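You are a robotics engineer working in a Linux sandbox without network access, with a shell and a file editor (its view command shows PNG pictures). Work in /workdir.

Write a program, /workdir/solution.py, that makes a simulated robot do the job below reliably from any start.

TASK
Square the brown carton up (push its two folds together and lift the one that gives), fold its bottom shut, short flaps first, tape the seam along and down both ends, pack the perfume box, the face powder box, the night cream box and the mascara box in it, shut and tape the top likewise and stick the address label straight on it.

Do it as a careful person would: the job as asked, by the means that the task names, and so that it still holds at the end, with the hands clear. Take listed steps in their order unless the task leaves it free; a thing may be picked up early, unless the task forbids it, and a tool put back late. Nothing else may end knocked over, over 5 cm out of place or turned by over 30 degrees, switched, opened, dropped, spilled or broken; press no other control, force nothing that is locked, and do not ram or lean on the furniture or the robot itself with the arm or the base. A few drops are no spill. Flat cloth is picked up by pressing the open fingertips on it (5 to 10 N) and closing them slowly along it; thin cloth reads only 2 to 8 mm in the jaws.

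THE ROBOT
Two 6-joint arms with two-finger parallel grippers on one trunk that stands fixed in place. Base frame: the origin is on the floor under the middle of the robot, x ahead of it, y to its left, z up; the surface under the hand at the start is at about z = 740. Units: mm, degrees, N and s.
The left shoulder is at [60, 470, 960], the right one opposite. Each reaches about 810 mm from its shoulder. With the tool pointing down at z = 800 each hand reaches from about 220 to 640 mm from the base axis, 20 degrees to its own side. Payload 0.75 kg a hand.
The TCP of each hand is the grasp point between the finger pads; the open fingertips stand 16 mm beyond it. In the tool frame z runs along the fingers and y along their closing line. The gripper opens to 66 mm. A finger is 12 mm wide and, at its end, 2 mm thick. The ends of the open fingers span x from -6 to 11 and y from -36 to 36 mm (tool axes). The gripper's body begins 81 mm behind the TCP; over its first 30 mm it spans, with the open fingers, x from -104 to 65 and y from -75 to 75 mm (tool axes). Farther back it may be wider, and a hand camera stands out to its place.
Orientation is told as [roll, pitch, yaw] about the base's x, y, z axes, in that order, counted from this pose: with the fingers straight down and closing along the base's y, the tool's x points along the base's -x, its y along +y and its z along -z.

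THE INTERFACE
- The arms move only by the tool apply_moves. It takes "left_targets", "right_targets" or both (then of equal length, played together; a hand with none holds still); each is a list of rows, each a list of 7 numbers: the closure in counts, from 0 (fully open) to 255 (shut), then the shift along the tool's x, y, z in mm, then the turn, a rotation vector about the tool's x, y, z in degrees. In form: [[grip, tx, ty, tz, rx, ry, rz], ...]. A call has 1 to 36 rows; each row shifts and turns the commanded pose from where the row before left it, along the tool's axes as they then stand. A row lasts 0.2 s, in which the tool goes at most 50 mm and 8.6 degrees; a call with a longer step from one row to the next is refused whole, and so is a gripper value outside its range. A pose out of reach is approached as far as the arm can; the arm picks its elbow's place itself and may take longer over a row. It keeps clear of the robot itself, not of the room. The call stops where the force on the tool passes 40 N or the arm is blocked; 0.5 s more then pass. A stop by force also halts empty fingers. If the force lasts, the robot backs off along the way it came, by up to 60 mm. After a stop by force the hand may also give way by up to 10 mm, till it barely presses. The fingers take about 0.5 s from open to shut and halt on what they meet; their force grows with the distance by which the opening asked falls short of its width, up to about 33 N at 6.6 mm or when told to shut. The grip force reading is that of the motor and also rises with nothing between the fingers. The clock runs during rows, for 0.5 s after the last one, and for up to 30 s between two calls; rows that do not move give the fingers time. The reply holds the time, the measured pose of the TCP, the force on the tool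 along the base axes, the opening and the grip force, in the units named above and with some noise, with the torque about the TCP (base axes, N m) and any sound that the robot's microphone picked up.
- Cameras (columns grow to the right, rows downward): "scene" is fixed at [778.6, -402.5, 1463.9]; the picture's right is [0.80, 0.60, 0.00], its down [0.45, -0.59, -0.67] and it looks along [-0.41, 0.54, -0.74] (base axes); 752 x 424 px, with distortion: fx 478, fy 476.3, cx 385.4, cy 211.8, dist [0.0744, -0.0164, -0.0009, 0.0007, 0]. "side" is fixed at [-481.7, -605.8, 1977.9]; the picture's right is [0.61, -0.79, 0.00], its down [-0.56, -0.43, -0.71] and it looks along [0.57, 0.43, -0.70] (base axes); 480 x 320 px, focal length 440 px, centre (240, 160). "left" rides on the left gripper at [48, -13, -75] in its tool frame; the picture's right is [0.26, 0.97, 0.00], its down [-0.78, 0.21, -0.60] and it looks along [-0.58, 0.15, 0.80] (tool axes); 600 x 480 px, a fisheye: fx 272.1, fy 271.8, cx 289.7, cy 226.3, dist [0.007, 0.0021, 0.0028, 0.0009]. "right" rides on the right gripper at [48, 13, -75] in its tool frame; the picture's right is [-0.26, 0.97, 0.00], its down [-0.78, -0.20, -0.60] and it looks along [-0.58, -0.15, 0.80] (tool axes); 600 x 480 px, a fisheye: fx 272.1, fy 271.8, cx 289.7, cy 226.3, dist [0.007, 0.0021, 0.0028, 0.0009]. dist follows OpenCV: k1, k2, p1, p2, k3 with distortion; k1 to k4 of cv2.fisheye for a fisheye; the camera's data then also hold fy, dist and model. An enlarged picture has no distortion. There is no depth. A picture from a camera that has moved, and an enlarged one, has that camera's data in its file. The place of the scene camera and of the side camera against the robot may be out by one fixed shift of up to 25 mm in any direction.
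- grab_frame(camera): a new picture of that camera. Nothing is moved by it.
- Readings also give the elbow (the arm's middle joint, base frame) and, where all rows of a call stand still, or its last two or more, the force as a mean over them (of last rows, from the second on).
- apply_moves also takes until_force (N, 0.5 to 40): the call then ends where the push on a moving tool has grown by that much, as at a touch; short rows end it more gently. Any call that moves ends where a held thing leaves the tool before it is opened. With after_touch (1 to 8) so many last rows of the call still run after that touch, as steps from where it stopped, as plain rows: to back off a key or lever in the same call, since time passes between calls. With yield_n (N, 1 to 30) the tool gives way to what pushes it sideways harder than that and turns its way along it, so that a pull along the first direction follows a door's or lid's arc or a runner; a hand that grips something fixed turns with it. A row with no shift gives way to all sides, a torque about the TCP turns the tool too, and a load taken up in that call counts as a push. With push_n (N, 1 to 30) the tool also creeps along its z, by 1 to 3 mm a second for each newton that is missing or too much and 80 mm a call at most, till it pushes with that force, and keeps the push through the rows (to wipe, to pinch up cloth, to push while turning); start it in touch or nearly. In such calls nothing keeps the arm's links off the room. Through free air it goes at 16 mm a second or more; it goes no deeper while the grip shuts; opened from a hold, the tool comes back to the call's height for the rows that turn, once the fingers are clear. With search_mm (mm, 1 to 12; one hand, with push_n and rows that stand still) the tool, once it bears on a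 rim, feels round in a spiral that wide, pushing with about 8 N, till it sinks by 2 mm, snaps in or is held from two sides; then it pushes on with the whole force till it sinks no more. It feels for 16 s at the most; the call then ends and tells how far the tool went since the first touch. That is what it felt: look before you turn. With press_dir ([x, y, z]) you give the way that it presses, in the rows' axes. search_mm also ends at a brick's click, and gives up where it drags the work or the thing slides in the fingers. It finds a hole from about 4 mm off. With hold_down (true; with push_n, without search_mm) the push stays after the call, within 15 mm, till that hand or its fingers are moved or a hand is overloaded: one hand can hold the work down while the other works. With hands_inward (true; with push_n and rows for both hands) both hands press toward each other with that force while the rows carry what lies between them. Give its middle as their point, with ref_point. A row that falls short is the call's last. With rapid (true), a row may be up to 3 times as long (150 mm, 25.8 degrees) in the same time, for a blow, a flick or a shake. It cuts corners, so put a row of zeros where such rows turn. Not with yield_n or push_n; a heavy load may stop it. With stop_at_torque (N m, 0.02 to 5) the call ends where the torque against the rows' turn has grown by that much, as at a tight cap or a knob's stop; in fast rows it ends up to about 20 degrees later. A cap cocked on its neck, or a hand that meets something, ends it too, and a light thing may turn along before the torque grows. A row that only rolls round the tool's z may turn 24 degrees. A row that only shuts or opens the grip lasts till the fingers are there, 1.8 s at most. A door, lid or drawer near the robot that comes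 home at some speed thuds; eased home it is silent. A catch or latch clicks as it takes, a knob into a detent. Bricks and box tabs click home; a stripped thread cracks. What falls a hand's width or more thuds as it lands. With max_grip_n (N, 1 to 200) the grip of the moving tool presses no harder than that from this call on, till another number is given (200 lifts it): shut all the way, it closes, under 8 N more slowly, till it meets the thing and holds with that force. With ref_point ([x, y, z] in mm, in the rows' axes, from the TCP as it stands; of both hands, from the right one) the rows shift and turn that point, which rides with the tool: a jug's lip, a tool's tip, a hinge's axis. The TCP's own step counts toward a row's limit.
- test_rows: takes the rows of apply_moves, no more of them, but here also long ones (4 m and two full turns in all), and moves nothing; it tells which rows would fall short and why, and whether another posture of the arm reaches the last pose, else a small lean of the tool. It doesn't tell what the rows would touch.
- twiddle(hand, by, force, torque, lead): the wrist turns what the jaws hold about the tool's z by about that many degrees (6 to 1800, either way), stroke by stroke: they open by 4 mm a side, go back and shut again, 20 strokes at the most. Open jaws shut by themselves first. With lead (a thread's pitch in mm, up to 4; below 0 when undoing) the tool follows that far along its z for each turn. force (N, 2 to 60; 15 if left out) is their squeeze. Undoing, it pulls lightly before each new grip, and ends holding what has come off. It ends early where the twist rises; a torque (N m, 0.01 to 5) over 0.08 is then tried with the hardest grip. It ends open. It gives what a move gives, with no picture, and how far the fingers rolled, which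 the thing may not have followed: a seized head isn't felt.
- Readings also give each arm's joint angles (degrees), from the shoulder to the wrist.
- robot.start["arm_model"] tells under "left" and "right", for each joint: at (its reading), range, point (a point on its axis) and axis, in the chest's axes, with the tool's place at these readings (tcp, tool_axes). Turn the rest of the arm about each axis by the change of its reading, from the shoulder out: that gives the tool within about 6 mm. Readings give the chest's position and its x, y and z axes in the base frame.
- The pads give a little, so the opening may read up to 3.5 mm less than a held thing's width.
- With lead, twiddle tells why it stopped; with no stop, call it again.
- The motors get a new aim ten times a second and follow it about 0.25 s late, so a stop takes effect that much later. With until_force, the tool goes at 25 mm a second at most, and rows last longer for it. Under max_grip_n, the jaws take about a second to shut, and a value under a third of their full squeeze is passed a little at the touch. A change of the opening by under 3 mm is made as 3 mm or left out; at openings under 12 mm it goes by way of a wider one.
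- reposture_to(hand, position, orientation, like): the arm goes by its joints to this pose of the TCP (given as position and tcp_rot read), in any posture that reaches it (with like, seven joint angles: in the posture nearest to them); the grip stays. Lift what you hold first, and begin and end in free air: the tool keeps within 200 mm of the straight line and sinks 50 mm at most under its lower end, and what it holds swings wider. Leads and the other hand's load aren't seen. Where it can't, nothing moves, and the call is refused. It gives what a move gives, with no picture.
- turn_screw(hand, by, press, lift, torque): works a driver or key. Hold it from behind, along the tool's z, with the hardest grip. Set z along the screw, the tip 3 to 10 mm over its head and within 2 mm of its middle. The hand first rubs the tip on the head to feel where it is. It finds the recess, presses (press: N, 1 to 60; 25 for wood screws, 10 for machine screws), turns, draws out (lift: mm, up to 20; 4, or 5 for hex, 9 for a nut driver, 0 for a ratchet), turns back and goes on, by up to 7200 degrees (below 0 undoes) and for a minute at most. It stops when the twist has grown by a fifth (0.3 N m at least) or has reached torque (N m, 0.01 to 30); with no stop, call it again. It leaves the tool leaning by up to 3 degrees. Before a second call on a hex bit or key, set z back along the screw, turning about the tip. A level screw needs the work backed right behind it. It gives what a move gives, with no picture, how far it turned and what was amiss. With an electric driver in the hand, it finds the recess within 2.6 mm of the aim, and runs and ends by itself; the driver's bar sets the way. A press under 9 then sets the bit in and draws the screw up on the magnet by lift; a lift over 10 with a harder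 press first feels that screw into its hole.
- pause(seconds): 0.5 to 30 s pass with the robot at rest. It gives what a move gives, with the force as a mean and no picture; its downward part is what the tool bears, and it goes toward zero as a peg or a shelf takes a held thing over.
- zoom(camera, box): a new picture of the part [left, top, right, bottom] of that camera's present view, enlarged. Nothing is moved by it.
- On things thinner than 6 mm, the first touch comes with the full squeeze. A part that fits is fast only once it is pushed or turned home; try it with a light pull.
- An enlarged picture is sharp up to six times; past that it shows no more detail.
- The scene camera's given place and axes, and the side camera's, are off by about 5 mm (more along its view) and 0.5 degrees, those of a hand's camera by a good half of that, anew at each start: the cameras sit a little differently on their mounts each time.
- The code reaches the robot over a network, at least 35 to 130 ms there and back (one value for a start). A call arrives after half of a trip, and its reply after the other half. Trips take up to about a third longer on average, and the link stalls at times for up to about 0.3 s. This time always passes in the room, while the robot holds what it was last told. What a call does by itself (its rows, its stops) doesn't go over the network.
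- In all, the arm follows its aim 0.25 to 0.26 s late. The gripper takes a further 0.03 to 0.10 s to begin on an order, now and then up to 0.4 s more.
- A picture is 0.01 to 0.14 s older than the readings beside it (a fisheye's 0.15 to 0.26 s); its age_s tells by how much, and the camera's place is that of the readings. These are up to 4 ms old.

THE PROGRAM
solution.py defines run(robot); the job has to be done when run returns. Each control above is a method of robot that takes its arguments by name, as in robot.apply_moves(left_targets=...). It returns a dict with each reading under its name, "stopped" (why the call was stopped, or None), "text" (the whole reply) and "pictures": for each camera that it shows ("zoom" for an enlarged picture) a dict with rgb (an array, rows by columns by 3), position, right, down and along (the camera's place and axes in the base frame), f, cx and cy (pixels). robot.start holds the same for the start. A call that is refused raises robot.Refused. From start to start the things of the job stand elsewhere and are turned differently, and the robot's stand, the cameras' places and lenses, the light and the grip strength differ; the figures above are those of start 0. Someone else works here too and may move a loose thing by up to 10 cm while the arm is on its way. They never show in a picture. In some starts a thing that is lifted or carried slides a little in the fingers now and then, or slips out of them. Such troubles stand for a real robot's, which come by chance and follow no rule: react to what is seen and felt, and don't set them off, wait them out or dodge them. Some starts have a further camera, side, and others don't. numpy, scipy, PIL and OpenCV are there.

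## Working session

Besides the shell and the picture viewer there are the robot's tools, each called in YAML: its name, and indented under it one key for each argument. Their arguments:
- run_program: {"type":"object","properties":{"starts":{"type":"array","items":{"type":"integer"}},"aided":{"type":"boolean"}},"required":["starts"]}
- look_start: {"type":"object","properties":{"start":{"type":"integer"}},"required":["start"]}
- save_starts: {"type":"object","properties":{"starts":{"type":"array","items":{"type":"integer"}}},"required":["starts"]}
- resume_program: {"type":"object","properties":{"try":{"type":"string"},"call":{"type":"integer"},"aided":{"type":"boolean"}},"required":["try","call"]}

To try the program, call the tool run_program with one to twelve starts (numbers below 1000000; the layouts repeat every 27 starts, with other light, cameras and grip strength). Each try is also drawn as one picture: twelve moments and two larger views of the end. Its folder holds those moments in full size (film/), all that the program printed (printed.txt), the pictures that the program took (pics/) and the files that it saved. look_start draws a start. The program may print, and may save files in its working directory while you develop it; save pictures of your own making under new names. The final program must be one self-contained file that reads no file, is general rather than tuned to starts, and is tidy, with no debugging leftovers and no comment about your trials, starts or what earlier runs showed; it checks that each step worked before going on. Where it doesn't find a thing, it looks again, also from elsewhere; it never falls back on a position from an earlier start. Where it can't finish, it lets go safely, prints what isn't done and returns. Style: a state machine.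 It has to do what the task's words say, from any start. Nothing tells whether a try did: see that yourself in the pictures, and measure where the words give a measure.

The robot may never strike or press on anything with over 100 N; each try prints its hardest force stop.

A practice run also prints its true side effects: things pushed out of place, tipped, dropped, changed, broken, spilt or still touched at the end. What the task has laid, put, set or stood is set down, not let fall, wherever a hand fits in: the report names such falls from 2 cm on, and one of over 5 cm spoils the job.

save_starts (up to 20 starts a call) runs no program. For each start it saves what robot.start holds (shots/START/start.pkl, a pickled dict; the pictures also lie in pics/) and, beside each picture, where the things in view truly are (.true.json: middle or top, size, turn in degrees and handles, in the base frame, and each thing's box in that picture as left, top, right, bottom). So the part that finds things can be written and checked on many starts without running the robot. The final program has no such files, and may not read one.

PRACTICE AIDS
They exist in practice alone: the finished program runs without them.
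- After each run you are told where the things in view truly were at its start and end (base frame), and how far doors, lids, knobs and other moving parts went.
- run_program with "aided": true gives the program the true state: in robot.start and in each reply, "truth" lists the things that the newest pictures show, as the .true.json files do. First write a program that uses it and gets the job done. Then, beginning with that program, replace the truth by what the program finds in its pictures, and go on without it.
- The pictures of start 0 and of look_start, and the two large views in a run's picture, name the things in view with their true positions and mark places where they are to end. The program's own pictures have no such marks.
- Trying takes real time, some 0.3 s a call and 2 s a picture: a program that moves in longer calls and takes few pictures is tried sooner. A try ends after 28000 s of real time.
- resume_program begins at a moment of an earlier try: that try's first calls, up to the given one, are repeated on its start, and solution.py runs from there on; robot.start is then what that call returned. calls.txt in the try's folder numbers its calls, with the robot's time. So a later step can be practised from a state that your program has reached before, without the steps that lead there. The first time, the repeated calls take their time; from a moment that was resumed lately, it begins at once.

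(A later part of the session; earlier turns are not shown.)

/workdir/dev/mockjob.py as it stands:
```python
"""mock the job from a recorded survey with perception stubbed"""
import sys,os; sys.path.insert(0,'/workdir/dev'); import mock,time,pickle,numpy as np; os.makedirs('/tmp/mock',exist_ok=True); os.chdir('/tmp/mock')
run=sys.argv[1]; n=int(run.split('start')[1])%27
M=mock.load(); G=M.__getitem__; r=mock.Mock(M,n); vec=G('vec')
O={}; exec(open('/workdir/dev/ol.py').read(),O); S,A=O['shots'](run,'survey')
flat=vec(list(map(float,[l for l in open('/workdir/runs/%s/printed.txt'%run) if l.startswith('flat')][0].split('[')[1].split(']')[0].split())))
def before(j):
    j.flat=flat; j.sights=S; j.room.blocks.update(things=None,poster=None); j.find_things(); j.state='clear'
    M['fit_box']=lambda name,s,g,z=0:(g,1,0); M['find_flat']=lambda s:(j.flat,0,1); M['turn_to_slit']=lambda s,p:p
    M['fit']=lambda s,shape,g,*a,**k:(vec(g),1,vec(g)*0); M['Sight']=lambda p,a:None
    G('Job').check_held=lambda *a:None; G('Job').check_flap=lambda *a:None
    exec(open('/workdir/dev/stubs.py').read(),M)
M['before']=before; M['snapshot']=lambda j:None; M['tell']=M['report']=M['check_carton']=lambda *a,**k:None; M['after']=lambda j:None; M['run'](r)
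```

```bash
cd /workdir; cat dev/core.py; cat dev/harness.py; cat dev/std.txt
```

```text
from collections import Counter
from itertools import product

import cv2
import numpy as np
from scipy.ndimage import binary_opening, distance_transform_edt, map_coordinates
from scipy.optimize import least_squares
from scipy.spatial.distance import cdist
from scipy.spatial.transform import Rotation

TABLE = 740.0
EX, EY, EZ = np.eye(3)
TOOL_DOWN = np.diag([-1.0, 1.0, -1.0])
STRETCHED = 12.0    # rows stall where the wrist is bent less than this


class Trouble(Exception):
    """A step did not work."""


class Stopped(Trouble):
    """An arm was stopped on its way."""


# ---------------------------------------------------------------- geometry

def vec(*a):
    return np.array(a if len(a) > 1 else a[0], float)


def unit(v):
    v = vec(v)
    return v / np.linalg.norm(v)


def cross(a, b):
    return np.array([a[1] * b[2] - a[2] * b[1], a[2] * b[0] - a[0] * b[2], a[0] * b[1] - a[1] * b[0]])


def rot(v):
    """Rotation matrix of a rotation vector in degrees."""
    return cv2.Rodrigues(np.radians(vec(v)))[0]


def rotvec(R):
    return Rotation.from_matrix(R).as_rotvec(degrees=True)


def tool_axes(z, x=None, y=None):
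    """Tool orientation from the fingers' direction and a rough x or y axis."""
    z = unit(z)
    if x is None:
        x = cross(vec(y), z)
    x = unit(vec(x) - z * (vec(x) @ z))
    return np.stack([x, cross(z, x), z], 1)


def sind(a):
    return np.sin(np.radians(a))


def cosd(a):
    return np.cos(np.radians(a))


def wrap(a, period=360.0):
    return (a + period / 2) % period - period / 2


class Pose:
    """A place and an orientation."""

    def __init__(self, p=(0, 0, 0), R=None):
        self.p = vec(p)
        self.R = np.eye(3) if R is None else R

    def __matmul__(self, o):
        if isinstance(o, Pose):
            return Pose(self.p + self.R @ o.p, self.R @ o.R)
        return vec(o) @ self.R.T + self.p

    def inv(self):
        return Pose(-self.R.T @ self.p, self.R.T)

    def shifted(self, d):
        return Pose(self.p + vec(d), self.R)

    def back(self, d):
        return Pose(self.p - d * self.R[:, 2], self.R)

    def turned(self, v, about):
        Q = rot(v)
        return Pose(vec(about) + Q @ (self.p - vec(about)), Q @ self.R)

    def toward(self, o, t):
        return Pose(self.p + t * (o.p - self.p), rot(t * rotvec(o.R @ self.R.T)) @ self.R)

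    def gap(self, o):
        return np.linalg.norm(o.p - self.p), np.linalg.norm(rotvec(o.R @ self.R.T))


# ---------------------------------------------------------------- arms

class Arm:
    """One arm: kinematics, its joints' give and friction, and where it was last told to be."""

    JOINTS = [0, 1, 3, 4, 5, 6]
    GIVE = vec(0.68, 0.22, 0.2, 0.9, 0.45, 4.8)          # degrees per N m

    def __init__(self, name, start):
        m, chest = start["arm_model"][name], vec(start["chest position"])
        self.name, self.side = name, 1 if name == "left" else -1
        self.at = vec(m["at"])[self.JOINTS]
        self.limits = vec(m["range"])[self.JOINTS]
        self.points = vec(m["point"])[self.JOINTS] + chest
        self.axes = np.array([unit(m["axis"][i]) for i in self.JOINTS])
        u, _, vt = np.linalg.svd(vec(m["tool_axes"]).T)
        self.home = Pose(vec(m["tcp"]) + chest, u @ vt)
        self.lengths = np.linalg.norm(np.diff([*self.points[[1, 2, 4]], self.home.p], axis=0), axis=1)
        self.offset = np.zeros(6)    # true joint angles less those read
        self.skew = np.zeros(6)      # how the camera sits off its given place
        self.table_tone = vec(-0.26, 0.03, 5.05)
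        self.load = (0.0, np.zeros(3))
        self.grip = 0
        self.friction = vec(0.1, 0.65, 0.39, 0.14, 0.17, 0.17)      # degrees by which a moving joint trails
        self.lag = np.zeros(6)      # the way each joint last moved
        self.trim = np.zeros(6)
        self.read(start)
        self.guess_aim()
        self.q_goal = self.q + self.offset

    def chain(self, q):
        R, t, points, axes = np.eye(3), np.zeros(3), np.empty((6, 3)), np.empty((6, 3))
        turn = self.axes * np.radians(q - self.at)[:, None]
        for i in range(6):
            points[i], axes[i] = R @ self.points[i] + t, R @ self.axes[i]
            R = R @ cv2.Rodrigues(turn[i])[0]
            t = points[i] - R @ self.points[i]
        return Pose(R @ self.home.p + t, R @ self.home.R), points, axes

    def fk(self, q):
        return self.chain(q)[0]

    def ik(self, goal, q, rounds=40):
        """Joint angles for a pose, from a first guess, and by how much they miss it."""
        q = vec(q)
        for _ in range(rounds):
            pose, points, axes = self.chain(q)
            e = np.concatenate([goal.p - pose.p, 200 * np.radians(rotvec(goal.R @ pose.R.T))])
            if e @ e < 0.002:
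                break
            J = np.vstack([np.cross(axes, pose.p - points).T, 200 * axes.T])
            d = np.degrees(J.T @ np.linalg.solve(J @ J.T + 30 * np.eye(6), e))
            q = np.clip(q + d * min(1, 20 / np.abs(d).max()), *self.limits.T)
        return q, np.linalg.norm(e)

    def wrist(self, goal):
        """From the shoulder to the wrist, for this pose of the tool."""
        return goal.back(self.lengths[2]).p - self.points[1]

    def slack(self, goal):
        """How much reach is left at this pose."""
        return self.lengths[0] + self.lengths[1] - np.linalg.norm(self.wrist(goal))

    def postures(self, goal):
        """The joint angles that reach a pose with the elbow up: one set for each way of the wrist."""
        (a, b, _), w = self.lengths, self.wrist(goal)
        d = np.linalg.norm(w)
        if not 80 < d < a + b - 1:
            return []
        rise = np.degrees(np.arcsin(w[2] / d))
        upper = rise + np.degrees(np.arccos((a * a + d * d - b * b) / (2 * a * d)))
        fore = rise - np.degrees(np.arccos((b * b + d * d - a * a) / (2 * b * d)))
        heading = np.degrees(np.arctan2(w[1], w[0]))
        M = (rot(heading * EZ) @ rot(-fore * EY)).T @ goal.R @ rot(-90 * EY)
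        roll, pitch, twist = np.degrees([np.arctan2(M[1, 0], -M[2, 0]), np.arccos(np.clip(M[0, 0], -1, 1)),
                                         np.arctan2(M[0, 1], M[0, 2])])
        out = []
        for sign, half in ((1, 0), (-1, 180)):
            q = vec(-self.side * heading, 78.7 - upper, 11.3 + upper - fore,
                    wrap(half - self.side * roll), sign * pitch, wrap(half - self.side * twist))
            if np.all(q > self.limits[:, 0]) and np.all(q < self.limits[:, 1]):
                out.append(q)
        return out

    def follow(self, poses, q):
        """The joint angles along a path, beginning near q; None if the arm cannot follow it."""
        out = []
        for pose in poses:
            q_new, miss = self.ik(pose, q, 12)
            if miss > 1 or (out and np.abs(q_new - q).max() > 25):
                return None
            q = q_new
            out.append(q)
        return np.array(out)

    def entries(self, poses):
        """The ways in which the arm can follow a path, the one with the least swing first."""
        ways = [self.follow(poses, q) for q in self.postures(poses[0])]
        ways = [w for w in ways if w is not None and np.abs(w[:, 4]).min() > STRETCHED + 2
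                and np.all(w > self.limits[:, 0] + 3) and np.all(w < self.limits[:, 1] - 3)]
        return sorted(ways, key=lambda w: np.abs(w[0] - self.q_goal).sum() + np.abs(np.diff(w, axis=0)).sum())

    def read(self, reply):
        n = self.name
        turn = Rotation.from_euler("xyz", reply[n + "_tcp_rot"], degrees=True).as_matrix()
        self.reading = Pose(reply[n + "_position"], turn @ TOOL_DOWN)
        self.q = self.ik(self.reading, vec(reply[n + "_joint angles"])[self.JOINTS], 3)[0]
        self.width = reply[n + "_width"]
        self.force = vec(reply.get(n + "_mean force", reply[n + "_contact_force"]))
        self.moment = vec(reply[n + "_moment"])

    @property
    def pose(self):
        """Where the tool truly is."""
        return self.fk(self.q + self.offset)

    def sag(self, q, push=None):
        """How far the joints give under the arm's weight, its load and a push of the tool."""
        pose, P, axes = self.chain(q)
        weights = [(0.4 * P[1] + 0.6 * P[2], 0.48, 2), (0.4 * P[2] + 0.6 * P[3], 0.2, 3),
                   (0.4 * P[3] + 0.6 * P[4], 0.25, 4), (P[5], 0.07, 5), (pose.back(110).p, 0.42, 6),
                   (pose @ self.load[1], self.load[0], 6)]
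        forces = [(at, -9.81 * kg * EZ, n) for at, kg, n in weights]
        if push is not None:
            forces.append((pose @ push[1], -vec(push[0]), 6))
        torque = np.zeros(6)
        for at, f, n in forces:
            torque[:n] += np.sum(axes[:n] * np.cross(at - P[:n], f), 1) / 1000
        return self.GIVE * torque

    def solve(self, track):
        """The joint angles for a track of poses or joint angles, from where the arm is."""
        q, out = self.q_goal, []
        for goal in track:
            q, miss = self.ik(goal, q) if isinstance(goal, Pose) else (goal, 0)
            if miss > 6:
                raise Trouble("the %s arm does not reach %s" % (self.name, goal.p.round()))
            out.append(q)
        return out

    def rows(self, angles, grips, pushes):
        """Rows that take the true arm through these joint angles; notes the new aim."""
        q, rows = self.q_goal, []
        for q_new, grip, push in zip(angles, grips, pushes):
            self.lag = np.clip(self.lag + (q_new - q) / 0.12, -1, 1)
            q = q_new
            self.q_aim = q - self.offset - self.sag(q, push) + self.friction * self.lag + self.trim
            aim = self.fk(self.q_aim)
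            step = self.aim.inv() @ aim
            shift, turn = step.p, rotvec(step.R)
            scale = min(1, 49.5 / max(np.linalg.norm(shift), 1e-6), 8.5 / max(np.linalg.norm(turn), 1e-6))
            self.aim = self.aim @ Pose(shift * scale, rot(turn * scale))
            self.grip = self.grip if grip is None else grip
            rows.append([int(self.grip)] + (np.r_[shift, turn] * scale).tolist())
        self.q_goal = q
        return rows

    def learn(self):
        """After a move through free air, put what is left of the miss down to trim and friction."""
        miss = self.q_goal - self.offset - self.q
        if np.abs(miss).max() < 2.5:
            print("   learn", self.name, (miss * 100).round(), self.lag, (self.trim * 100).round(), (self.friction * 100).round()) if LOUD else 0  # DEV
            moved = np.abs(self.lag) == 1
            self.trim = np.clip(self.trim + 0.5 * miss * moved, -1.5, 1.5)
            self.friction = np.clip(self.friction + 0.25 * miss * moved * self.lag, 0, 1.5)
            self.lag = np.where(np.abs(miss) > 0.05, np.sign(miss), self.lag)

    def guess_aim(self):
        """Work out the aim from the force that the motors report."""
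        pose, P, axes = self.chain(self.q)
        torque = np.sum(axes * (np.cross(pose.p - P, self.force) / 1000 + self.moment), 1)
        self.q_aim = self.q - self.sag(self.q) - self.GIVE * torque
        self.aim = self.fk(self.q_aim)
        self.q_goal, self.lag = self.q + self.offset, np.zeros(6)

    @property
    def goal(self):
        """Where the tool was last sent."""
        return self.fk(self.q_goal)


def sample(start, ways, step, turn=6.0):
    """Poses along straight legs through the ways, at most so far apart."""
    out = []
    for way in ways:
        mm, deg = start.gap(way)
        n = max(1, int(np.ceil(max(mm / step, deg / turn))))
        out += [start.toward(way, (i + 1) / n) for i in range(n)]
        start = way
    return out


def dense(ways, step=25.0):
    return [ways[0]] + sample(ways[0], ways[1:], step, 8.0)


class Rig:
    """Both arms, moved in true coordinates."""

    def __init__(self, robot):
        self.robot = robot
        self.left, self.right = Arm("left", robot.start), Arm("right", robot.start)
        self.arms = (self.left, self.right)
        self.reply = robot.start

    def note(self, reply):
        self.reply = reply
        for arm in self.arms:
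            arm.read(reply)
        return reply

    def play(self, tracks, grips=None, pushes=None, free=False, **options):
        """Play lists of poses, one pose a row, on one or both arms."""
        n = max(len(t) for t in tracks.values())

        def padded(items):
            items = items if isinstance(items, list) else [items]
            return items + items[-1:] * (n - len(items))

        angles = {arm: arm.solve(padded(track)) for arm, track in tracks.items()}
        rows = {arm: arm.rows(qs, padded((grips or {}).get(arm)), padded((pushes or {}).get(arm)))
                for arm, qs in angles.items()}
        for i in range(0, n, 36):
            targets = {arm.name + "_targets": r[i:i + 36] for arm, r in rows.items()}
            stopped = self.note(self.robot.apply_moves(**targets, **options))["stopped"]
            if stopped:
                self.regain(stopped, *self.arms)
        if free:
            for arm in tracks:
                arm.learn()

    def regain(self, why, *arms):
        """After a stop, find out what these arms now aim at."""
        self.note(self.robot.pause(seconds=0.8))
        for arm in arms:
            arm.guess_aim()
        raise Stopped(why)

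    def move(self, arm, *ways, step=30.0, turn=6.0, grip=None, push=None, **options):
        self.play({arm: sample(arm.goal, ways, step, turn)}, {arm: grip}, {arm: push}, **options)

    def move_all(self, ways, step=30.0, turn=6.0, **options):
        self.play({arm: sample(arm.goal, way, step, turn) for arm, way in ways.items()}, **options)

    def settle(self, goals, within=1.0):
        """Go to these poses in free air and take out what the joints' friction leaves."""
        for _ in range(4):
            self.move_all({arm: [goal] for arm, goal in goals.items()}, 15.0, free=True)
            if all(arm.pose.gap(goal)[0] < within for arm, goal in goals.items()):
                break

    def swing(self, arm, q, grip=None):
        """Go to these joint angles, all joints turning evenly."""
        line = np.linspace(arm.q_goal, q, 41)
        stretched = np.flatnonzero(np.abs(line[:, 4]) < STRETCHED)
        if len(stretched):
            first, last = line[np.clip(stretched[[0, -1]] + (-1, 1), 0, 40)]
            self.glide(arm, first, grip)
            for stop in np.linspace(first, last, int(np.abs(last - first).max() / 60) + 2)[1:]:
                self.reposture(arm, stop)
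        self.glide(arm, q, grip)

    def glide(self, arm, q, grip):
        n = int(np.abs(q - arm.q_goal).sum() / 3) + 2
        track, last = [], arm.q_goal
        for t in np.linspace(0, 1, n)[1:]:
            here = arm.q_goal + t * (q - arm.q_goal)
            mm, deg = arm.fk(last).gap(arm.fk(here))
            if mm > 25 or deg > 4.5 or np.abs(here - last).max() > 5 or t == 1:
                track.append(here)
                last = here
        self.play({arm: track}, {arm: grip}, free=True)
        self.confirm(arm)

    def reposture(self, arm, q):
        """Take the wrist through its stretched position, where rows would stall."""
        arm.rows([q], [None], [None])
        arm.aim = arm.fk(arm.q_aim)
        turn = Rotation.from_matrix(arm.aim.R @ TOOL_DOWN).as_euler("xyz", degrees=True)
        try:
            self.note(self.robot.reposture_to(hand=arm.name, position=arm.aim.p.tolist(), orientation=turn.tolist(),
                                              like=np.insert(arm.q_aim, 2, 0).tolist()))
        except self.robot.Refused as why:
            self.regain(str(why), arm)
        self.confirm(arm)

    def confirm(self, arm):
        mm, deg = arm.pose.gap(arm.goal)
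        if mm > 20 or deg > 12 or np.abs(arm.q + arm.offset - arm.q_goal).max() > 20:
            self.regain("the %s arm is not where it was sent" % arm.name, arm)

    def set_grip(self, grips, force=200):
        """Open or shut the fingers, pressing no harder than the force."""
        for arm, grip in grips.items():
            arm.grip = grip
        rows = {arm.name + "_targets": [[int(grip), 0, 0, 0, 0, 0, 0]] for arm, grip in grips.items()}
        self.note(self.robot.apply_moves(**rows, max_grip_n=force))


def opening(width):
    """The grip value for an opening in mm."""
    return round(255 * (1 - min(width, 66) / 66))


# ---- dev only
import pickle, time, os, glob, io, traceback
np.set_printoptions(precision=1,suppress=True,linewidth=220)
Pose.__repr__=lambda s:'%s z%s y%s'%(s.p.round(1),(s.R[:,2]*100).round(),(s.R[:,1]*100).round())
class Dev:
    """wraps the robot: counts calls, keeps pictures and truth"""
    def __init__(s,robot): s.r=robot; s.start=robot.start; s.Refused=robot.Refused; s.n=0; s.T={}; s.shots=[]; s.heard=[]; s.t=0; s.said=[]
    def __getattr__(s,k):
        f=getattr(s.r,k)
        def call(**a):
            s.n+=1; r=f(**a); s.t=r.get('time_s',s.t)
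            if r.get('pictures') and r.get('truth'): s.last={t['name'].replace('brown carton','c'):t for t in r['truth']}; s.T.update(s.last)
            s.heard+=[l.replace('heard: ','') for l in r.get('text','').split('\n') if l.startswith('heard')]
            if r.get('stopped'): print('   [%d stop: %s]'%(s.n,str(r['stopped'])[:70]))
            return r
        return call
class Saver(pickle.Pickler):
    def persistent_id(s,o):
        if isinstance(o,type) and globals().get(o.__name__) is o: return o.__name__
        if isinstance(o,Dev): return 'DEV'
class Loader(pickle.Unpickler):
    def persistent_load(s,k): return globals()[k]
_sight=Sight.__init__
def sight(self,picture,arm):
    _sight(self,picture,arm)
    self.png,self.meta,self.w=cv2.imencode('.png',picture['rgb'])[1],{k:v for k,v in picture.items() if k!='rgb'},arm.width
    if 'DEV' in globals(): DEV.shots.append(dict(n=DEV.n,state=JOB.state,arm=arm.name,q=arm.q.copy(),reading=(arm.reading.p,arm.reading.R),offset=arm.offset.copy(),skew=arm.skew.copy(),width=arm.width,tone=arm.table_tone,
        meta={k:v for k,v in picture.items() if k!='rgb'},png=self.png,truth=getattr(DEV,'last',{})))
Sight.__init__=sight
def _get(s): return s.png,s.meta,s.arm,s.q,s.mount,s.hidden.astype(bool).tobytes()[:0],s.w
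def _set(s,v): s.later=v
def wake(s):
    png,meta,arm,q,mount,_,w=s.later; keep=arm.q,arm.width; arm.q,arm.width=q,w; _sight(s,dict(meta,rgb=cv2.imdecode(png,1)),arm); arm.q,arm.width=keep; s.mount=mount; s.place(); s.png,s.meta,s.w=png,meta,w
Sight.__getstate__=_get; Sight.__setstate__=_set
def heard():
    h=DEV.heard[:]; DEV.heard.clear(); return h
def TT(cams=('scene','side')):
    T={}
    for c in cams:
        try: DEV.last={}; DEV.grab_frame(camera=c); T.update(DEV.last)
        except DEV.Refused: pass
    return T
def szoom(P,half=50,cam='scene'):
    u,v=JOB.views[cam].project(vec(P)); w,h=(752,424) if cam=='scene' else (480,320); u=np.clip(u,half*1.3,w-half*1.3); v=np.clip(v,half,h-half)
    DEV.last={}; DEV.zoom(camera=cam,box=[int(u-half*1.3),int(v-half),int(u+half*1.3),int(v+half)]); return DEV.last
CP={'left wall':(101.7,0,0),'right wall':(-101.7,0,0),'back wall':(0,71.7,0)}
CV={'left bottom flap':(100,0,-42),'right bottom flap':(-100,0,-42),'left top flap':(100,0,42),'right top flap':(-100,0,42),
    'front bottom flap':(0,-70,-46),'back bottom flap':(0,70,-46),'front top flap':(0,-70,46),'back top flap':(0,70,46)}
def cpose(T):
    A=[];B=[]
    for k,p in CP.items():
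        if 'c '+k in T: A.append(p);B.append(T['c '+k]['centre'])
    for k,p in CV.items():
        if 'c '+k in T: A.append(p);B.append(T['c '+k]['pivot'])
    if 'c' in T: A.append((0,-71.7,0));B.append(T['c']['centre'])
    if len(A)<3: return Pose()
    A=vec(A);B=vec(B); R=Rotation.align_vectors(B-B.mean(0),A-A.mean(0))[0].as_matrix()
    return Pose(B.mean(0)-R@A.mean(0),R)
def flaps(T): return ' '.join('%s=%d'%(''.join(w[0] for w in n.split()[1:3]),round(float(str(t['now']).split()[0]))) for n,t in sorted(T.items()) if 'now' in t and n.startswith('c '))
def tell(tag='',T=None):
    T=TT() if T is None else T; c=cpose(T); print('  T',tag,c.p.round(),'hd %.1f up %.2f'%(wrap(place_of(c)[2],180),c.R[2,2]),flaps(T),*heard())
    return T
def truecarton(job,T):
    c=cpose(T)
    if c.R[2,2]<0: c=c@Pose(R=rot((180,0,0)))
    if c.R[:,0]@job.carton.R[:,0]<0: c=c@Pose(R=rot((0,0,180)))
    return c
def check_carton(job,T=None):
    T=T or TT(); d=job.carton.inv()@truecarton(job,T); print('  true-seen',d.p,rotvec(d.R),flaps(T))
def report(job,tag,zoom=0):
    T=TT(('side',))
    if len(T)<9: T=TT(('scene',))|T
    if zoom: szoom(job.carton.p+(0,0,50),zoom)
    d=job.carton.inv()@truecarton(job,T); k='b' if not job.upright else 't'
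    print('  R',tag,'moved',d.p.round(),rotvec(d.R).round(),*[w for w in flaps(T).split() if w[1]==k or w[:2]=='lw'],*[a.name[0]+' %s F%s w%.1f'%((job.carton.R.T@(a.pose.p-a.goal.p)).round(),(job.carton.R.T@a.force).round(),a.width) for a in job.rig.arms if a.pose.p[2]<TABLE+300],*heard())
def snapshot(job):
    b=io.BytesIO(); Saver(b).dump(job); pickle.dump((DEV.n,DEV.t,job.state,np.r_[job.left.q,job.right.q],job.start_id),open('snap_%03d.key'%DEV.n,'wb')); open('snap_%03d.job'%DEV.n,'wb').write(b.getvalue())
def restore(robot):
    q=np.r_[robot.start['left_joint angles'],robot.start['right_joint angles']][[0,1,3,4,5,6,7,8,10,11,12,13]] if 'left_joint angles' in robot.start else None
    best=None
    for f in sorted(glob.glob('/workdir/runs/*/snap_*.key'))[::-1]:
        n,t,state,qq,sid=pickle.load(open(f,'rb')); d=abs(t-robot.start['time_s'])*.3+np.abs(q-qq).sum()
        if best is None or d<best[0]-.01: best=d,f,n,t
    print('restored',best); DEV.n,DEV.t=best[2:]
    job=Loader(open(best[1][:-3]+'job','rb')).load()
    for k,v in Job(DEV).__dict__.items() if 'arm_model' in robot.start else (('troubles',Counter()),('strokes',0),('holding',dict.fromkeys(job.rig.arms))):
        if k not in job.__dict__: setattr(job,k,dict.fromkeys(job.rig.arms) if k=='holding' else v)
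    for x in getattr(job,'sights',[]): wake(x)
    for a in job.rig.arms:
        if not hasattr(a,'friction'): a.friction=vec(0.1, 0.65, 0.39, 0.14, 0.17, 0.17)
    return job
END=None; FIRST=None; LOUD=False
def before(job): pass
def after(job): pass
def run(robot):
    global DEV,JOB
    DEV=Dev(robot)
    if robot.start['time_s']>1: JOB=restore(robot); JOB.rig.note(robot.start)
    else:
        JOB=Job(DEV); JOB.start_id=0; JOB.views={k:View(v) for k,v in robot.start['pictures'].items()}
        for v in JOB.views.values(): v.rgb=None
    if FIRST: JOB.state=FIRST
    try:
        before(JOB)
        while JOB.state!=END and JOB.state!='done':
            t0=time.process_time(); print('== %s (call %d, %.0f s)'%(JOB.state,DEV.n,DEV.t))
            if hasattr(JOB,'advance'): JOB.advance()
            else: JOB.state=getattr(JOB,JOB.state)()
            JOB.rig.note(DEV.pause(seconds=.5)); snapshot(JOB); after(JOB)
            if time.process_time()-t0>15: print('   cpu',round(time.process_time()-t0))
        print('== end at %s (call %d, %.0f s)'%(JOB.state,DEV.n,DEV.t))
    except Exception: print(''.join(l for l in traceback.format_exc().splitlines(1) if '^' not in l and '~~' not in l)[-600:],'call',DEV.n)
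    pickle.dump(dict(shots=DEV.shots,start={k:v for k,v in robot.start.items() if k!='pictures'},offs=[(a.offset,a.skew) for a in JOB.rig.arms]),open('shots.pkl','wb')); print('-'*2100)
def chop(every=4,zoom=0,upto=99):
    """report inside Job.press"""
    press=Job.press
    def p(self,rows):
        n=max(map(len,rows.values()))
        for k,i in enumerate(range(0,n,every)):
            if k>=upto: raise KeyError
            press(self,{a:r[min(i,len(r)-1):i+every] for a,r in rows.items()}); report(self,'row %d'%(i+every),zoom)
    Job.press=p
def before(j): j.troubles.clear()
def after(j):
    global END
    if j.troubles.total(): END=j.state
    tell()
```

```bash
cd /workdir
cat dev/geo.py; cat dev/p_2room.py; cat dev/mk.sh dev/pr.sh dev/mj.sh
```

```text
"""offline geometry checks"""
exec(open('/workdir/dev/ol.py').read())
st=pickle.load(open('/workdir/shots/1/start.pkl','rb'))
class RB: start=st
g=Rig(RB); L,R=g.arms; room=Room(g)
def hand(pose,w,notip=0):
    f=fingers(w); f=np.vstack([f,(f[8:]+f[:-8])/2]); return placed(pose,np.vstack([PALM,f[f[:,2]<16-notip]]))
NAMES=[a+b for a in 'RFLN' for b in('wall','up','dn')]
def cgap(blocks,pose,w,but=()):
    b=hand(pose,w); d={n:gap(k,b) for n,k in zip(NAMES,blocks)}
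    k=min((n for n in d if n not in but),key=d.get); 
    return '%s %.0f'%(k,d[k])+''.join(' [%s %.0f]'%(n,gap(blocks[NAMES.index(n)],hand(pose,w,15))) for n in but)
def hh(pl,wl,pr,wr):
    a,b=hand(pl,wl),hand(pr,wr); return round((cdist(a[:,:3],b[:,:3])-a[:,3:]-b[:,3]).min())
def ent(a,ways):
    e=a.entries(dense(ways)); return 'slack %d '%min(a.slack(w) for w in ways)+' | '.join('%s..%s room %d'%(q.min(0).round().astype(int),q.max(0).round().astype(int),room.clearance(a,q,30,None,('table',))) for q in e)


# ---------------------------------------------------------------- keeping clear

def shell(x0, x1, y0, y1, z0, z1, pitch=22.0):
    """Points all over the faces of a block, as balls of no size."""
    axes = [np.linspace(a, b, int(np.ceil((b - a) / pitch)) + 1) for a, b in ((x0, x1), (y0, y1), (z0, z1))]
    grid = np.stack(np.meshgrid(*axes, indexing="ij"), -1).reshape(-1, 3)
    grid = grid[((grid == grid.min(0)) | (grid == grid.max(0))).any(1)]
    return np.c_[grid, np.zeros(len(grid))]


PALM = np.vstack([shell(-24, 28, -75, 75, -111, -77), shell(20, 68, -28, 28, -98, -72),
                  shell(-104, -44, -22, 22, -152, -105), shell(-44, -20, -22, 22, -105, -85),
                  [[0, 0, -135, 32], [0, 0, -165, 32], [0, 0, -200, 38]]])


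def fingers(width):
    """Balls along the edges of both fingers at this opening."""
    balls = []
    for t in np.linspace(0, 1, 5):
        for x in (-1 - 24 * t, 10 + 20 * t):
            for y in (width / 2, width / 2 + 2 + 26 * t):
                balls += [[x, y, 16 - 76 * t, 0], [x, -y, 16 - 76 * t, 0]]
    return vec(balls)


class Block:
    """A box in the room: its middle pose and its size."""

    def __init__(self, pose, size):
        self.pose, self.size = pose, vec(size)

    def distance(self, points):
        d = np.abs((points - self.pose.p) @ self.pose.R) - self.size / 2
        return np.linalg.norm(np.maximum(d, 0), axis=-1) + np.minimum(d.max(-1), 0)


class Group:
    """Blocks taken as one thing."""

    def __init__(self, blocks):
        self.blocks = blocks

    def distance(self, points):
        return np.min([block.distance(points) for block in self.blocks], 0)


def placed(pose, balls):
    return np.c_[pose @ balls[:, :3], balls[:, 3]]


def balls_of(blocks):
    return np.vstack([placed(b.pose, shell(*np.outer(b.size, (-0.5, 0.5)).ravel())) for b in blocks])


def swept(poses, width=0.0):
    """Balls of the hand at all these poses."""
    hand = np.vstack([PALM, fingers(width)])
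    return np.vstack([placed(pose, hand) for pose in poses])


def thinned(balls, pitch=12.0):
    return balls[np.unique(np.round(balls / pitch), axis=0, return_index=True)[1]]


def gap(thing, balls):
    return (thing.distance(balls[:, :3]) - balls[:, 3]).min()


class Room:
    """What the arms have to keep clear of, and ways round it."""

    def __init__(self, rig):
        self.rig = rig
        self.blocks = {"table": Block(Pose((700, 0, TABLE - 50)), (1000, 3000, 100)),
                       "deck": Block(Pose((-122, 0, 738)), (600, 3000, 200))}
        self.carried = {arm: np.zeros((0, 4)) for arm in rig.arms}
        self.random = np.random.default_rng(0)

    def body(self, arm, q, width=None):
        """The arm, its hand and what it carries, as balls (x, y, z, radius)."""
        pose, joints, _ = arm.chain(q)
        width = (66 if arm.grip < 200 else arm.width) if width is None else width
        hand = np.vstack([PALM, fingers(width), self.carried[arm]])
        t = np.linspace(0, 1, 8)[:, None]
        links = np.vstack([joints[1] + (joints[2] - joints[1]) * t[4:], joints[2] + (joints[4] - joints[2]) * t])
        return np.vstack([placed(pose, hand), np.c_[links, np.full(len(links), 36.0)]])

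    def gaps(self, arm, q, width=None, other=None, but=()):
        """The distance from the arm at these joint angles to each thing, and to the balls of the other arm."""
        balls = self.body(arm, q, width)
        gaps = {name: gap(block, balls) for name, block in self.blocks.items() if name not in but}
        if other is not None:
            gaps["other arm"] = (cdist(balls[:, :3], other[:, :3]) - balls[:, 3:] - other[:, 3]).min() - 8
        return gaps

    def free(self, balls, but=("table",)):
        """The least distance from these balls to a thing."""
        Room.worst = min((gap(block, balls), name) for name, block in self.blocks.items() if name not in but)[1]  # DEV
        return min(gap(block, balls) for name, block in self.blocks.items() if name not in but)

    def partner(self, arm):
        other = self.rig.right if arm is self.rig.left else self.rig.left
        return self.body(other, other.q_goal)

    def clearance(self, arm, qs, width=None, other=None, but=()):
        return min(min(self.gaps(arm, q, width, other, but).values()) for q in qs)

    def route(self, arm, goal, width=None, margin=30.0):
        """Joint angles to pass on a free way to the goal."""
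        other, start = self.partner(arm), arm.q_goal
        ends = [self.gaps(arm, q, width, other) for q in (start, goal)]

        def free(q):
            away = [np.abs(q - end).max() for end in (start, goal)]
            gaps = self.gaps(arm, q, width, other)
            if abs(q[4]) < STRETCHED + 2 and gaps["other arm"] < 110 and away[0] > 15:
                return False
            return all(d >= min(margin, *(e[name] - 4 + 0.4 * a for e, a in zip(ends, away))) for name, d in gaps.items())

        def joined(a, b):
            n = int(np.abs((b - a) * (1, 1, 1, 0.5, 0.5, 0.3)).sum() / 2.5) + 2
            return all(free(a + t * (b - a)) for t in self.random.permutation(np.linspace(0, 1, n)))

        if joined(start, goal):
            return [goal]
        trees = [[start]], [[goal]]
        for attempt in range(600):
            spread = vec(20, 25, 25, 30, 30, 30) * min(1.5, 0.3 + attempt / 60)
            q = start + self.random.random() * (goal - start) + spread * self.random.normal(size=6)
            q = np.clip(q, arm.limits[:, 0] + 8, arm.limits[:, 1] - 8)
            tcp = arm.fk(q).p
            if not (150 < tcp[0] < 680 and tcp[2] < 1300 and abs(q[0]) < 85 and free(q)):
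                continue
            links = []
            for tree in trees:
                near = sorted(tree, key=lambda way: np.abs(way[-1] - q).sum())[:3]
                links.append(next((way for way in near if joined(way[-1], q)), None))
            if links[0] and links[1]:
                return links[0][1:] + [q] + links[1][::-1]
            for tree, way in zip(trees, links):
                if way:
                    tree.append(way + [q])
        raise Trouble("no free way for the %s arm" % arm.name)

    def travel(self, arm, q, grip=None):
        """Take the arm to these joint angles without touching anything."""
        for tries_left in (2, 1, 0):
            try:
                for stop in self.route(arm, q, None if grip is None else 66):
                    self.rig.swing(arm, stop, grip)
                return
            except Stopped as why:
                print("travel", arm.name, why, arm.q, stop)  # DEV
                if not tries_left or (len(self.carried[arm]) and arm.width < 0.8):
                    raise

    def choose(self, arm, paths, width=None, but=(), enough=15.0):
        """Of several paths, the first that is clear enough, or the clearest: (its number, joint angles, clearance)."""
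        best = None
        for rank, ways in enumerate(paths):
            if not all(arm.slack(pose) > 8 for pose in ways):
                continue
            for qs in arm.entries(dense(ways)):
                room = self.clearance(arm, qs, width, None, but)
                score = min(room, enough) - 0.3 * rank - 0.004 * np.abs(qs[0] - arm.q_goal).sum() - 2 * (qs[0, 4] < 0)
                if best is None or score > best[0]:
                    best = score, rank, qs, room
            if best and best[3] > enough - 0.3 * rank:
                break
        if best is None:
            raise Trouble("the %s arm does not reach %s" % (arm.name, paths[0][-1].p.round()))
        return best[1:]

    def enter(self, arm, paths, grip, but=("carton", "table")):
        """Go to the beginning of the best of these paths; returns its number."""
        rank, qs, room = self.choose(arm, paths, None if grip is None else 66 * (1 - grip / 255), but)
        print("   enter", arm.name, rank, qs[0].round(), qs[-1].round(), round(room))  # DEV
        if room < -4:
            raise Trouble("no room for the %s hand" % arm.name)
        self.travel(arm, qs[0], grip)
        return rank
#!/bin/bash
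# mk.sh < experiment : builds solution.py from the parts, the harness and stdin
cd /workdir; cat dev/core.py $(ls dev/p_*.py 2>/dev/null) dev/harness.py - > solution.py; python3 -m py_compile solution.py
#!/bin/bash
# pr.sh [n]: print what the newest n runs printed
cd /workdir; for d in $(ls -dt runs/*/ | head -${1:-1} | tac); do echo "### $d"; grep -v '^-----' $d/printed.txt | cut -c1-${W:-220}; done
#!/bin/bash
# mj.sh run : mock the current solution.py (checks that need physics are disabled)
cd /workdir; cp solution.py /tmp/keep.py; sed -i 's/^\( *\)raise Trouble("\(the carton did not give\|a finger has\).*/\1pass/; s/if not 5 < closer < 24:/if False:/' solution.py; timeout ${T:-100} python3 -u dev/mockjob.py $1 2>&1 | cut -c1-200; cp /tmp/keep.py solution.py
```

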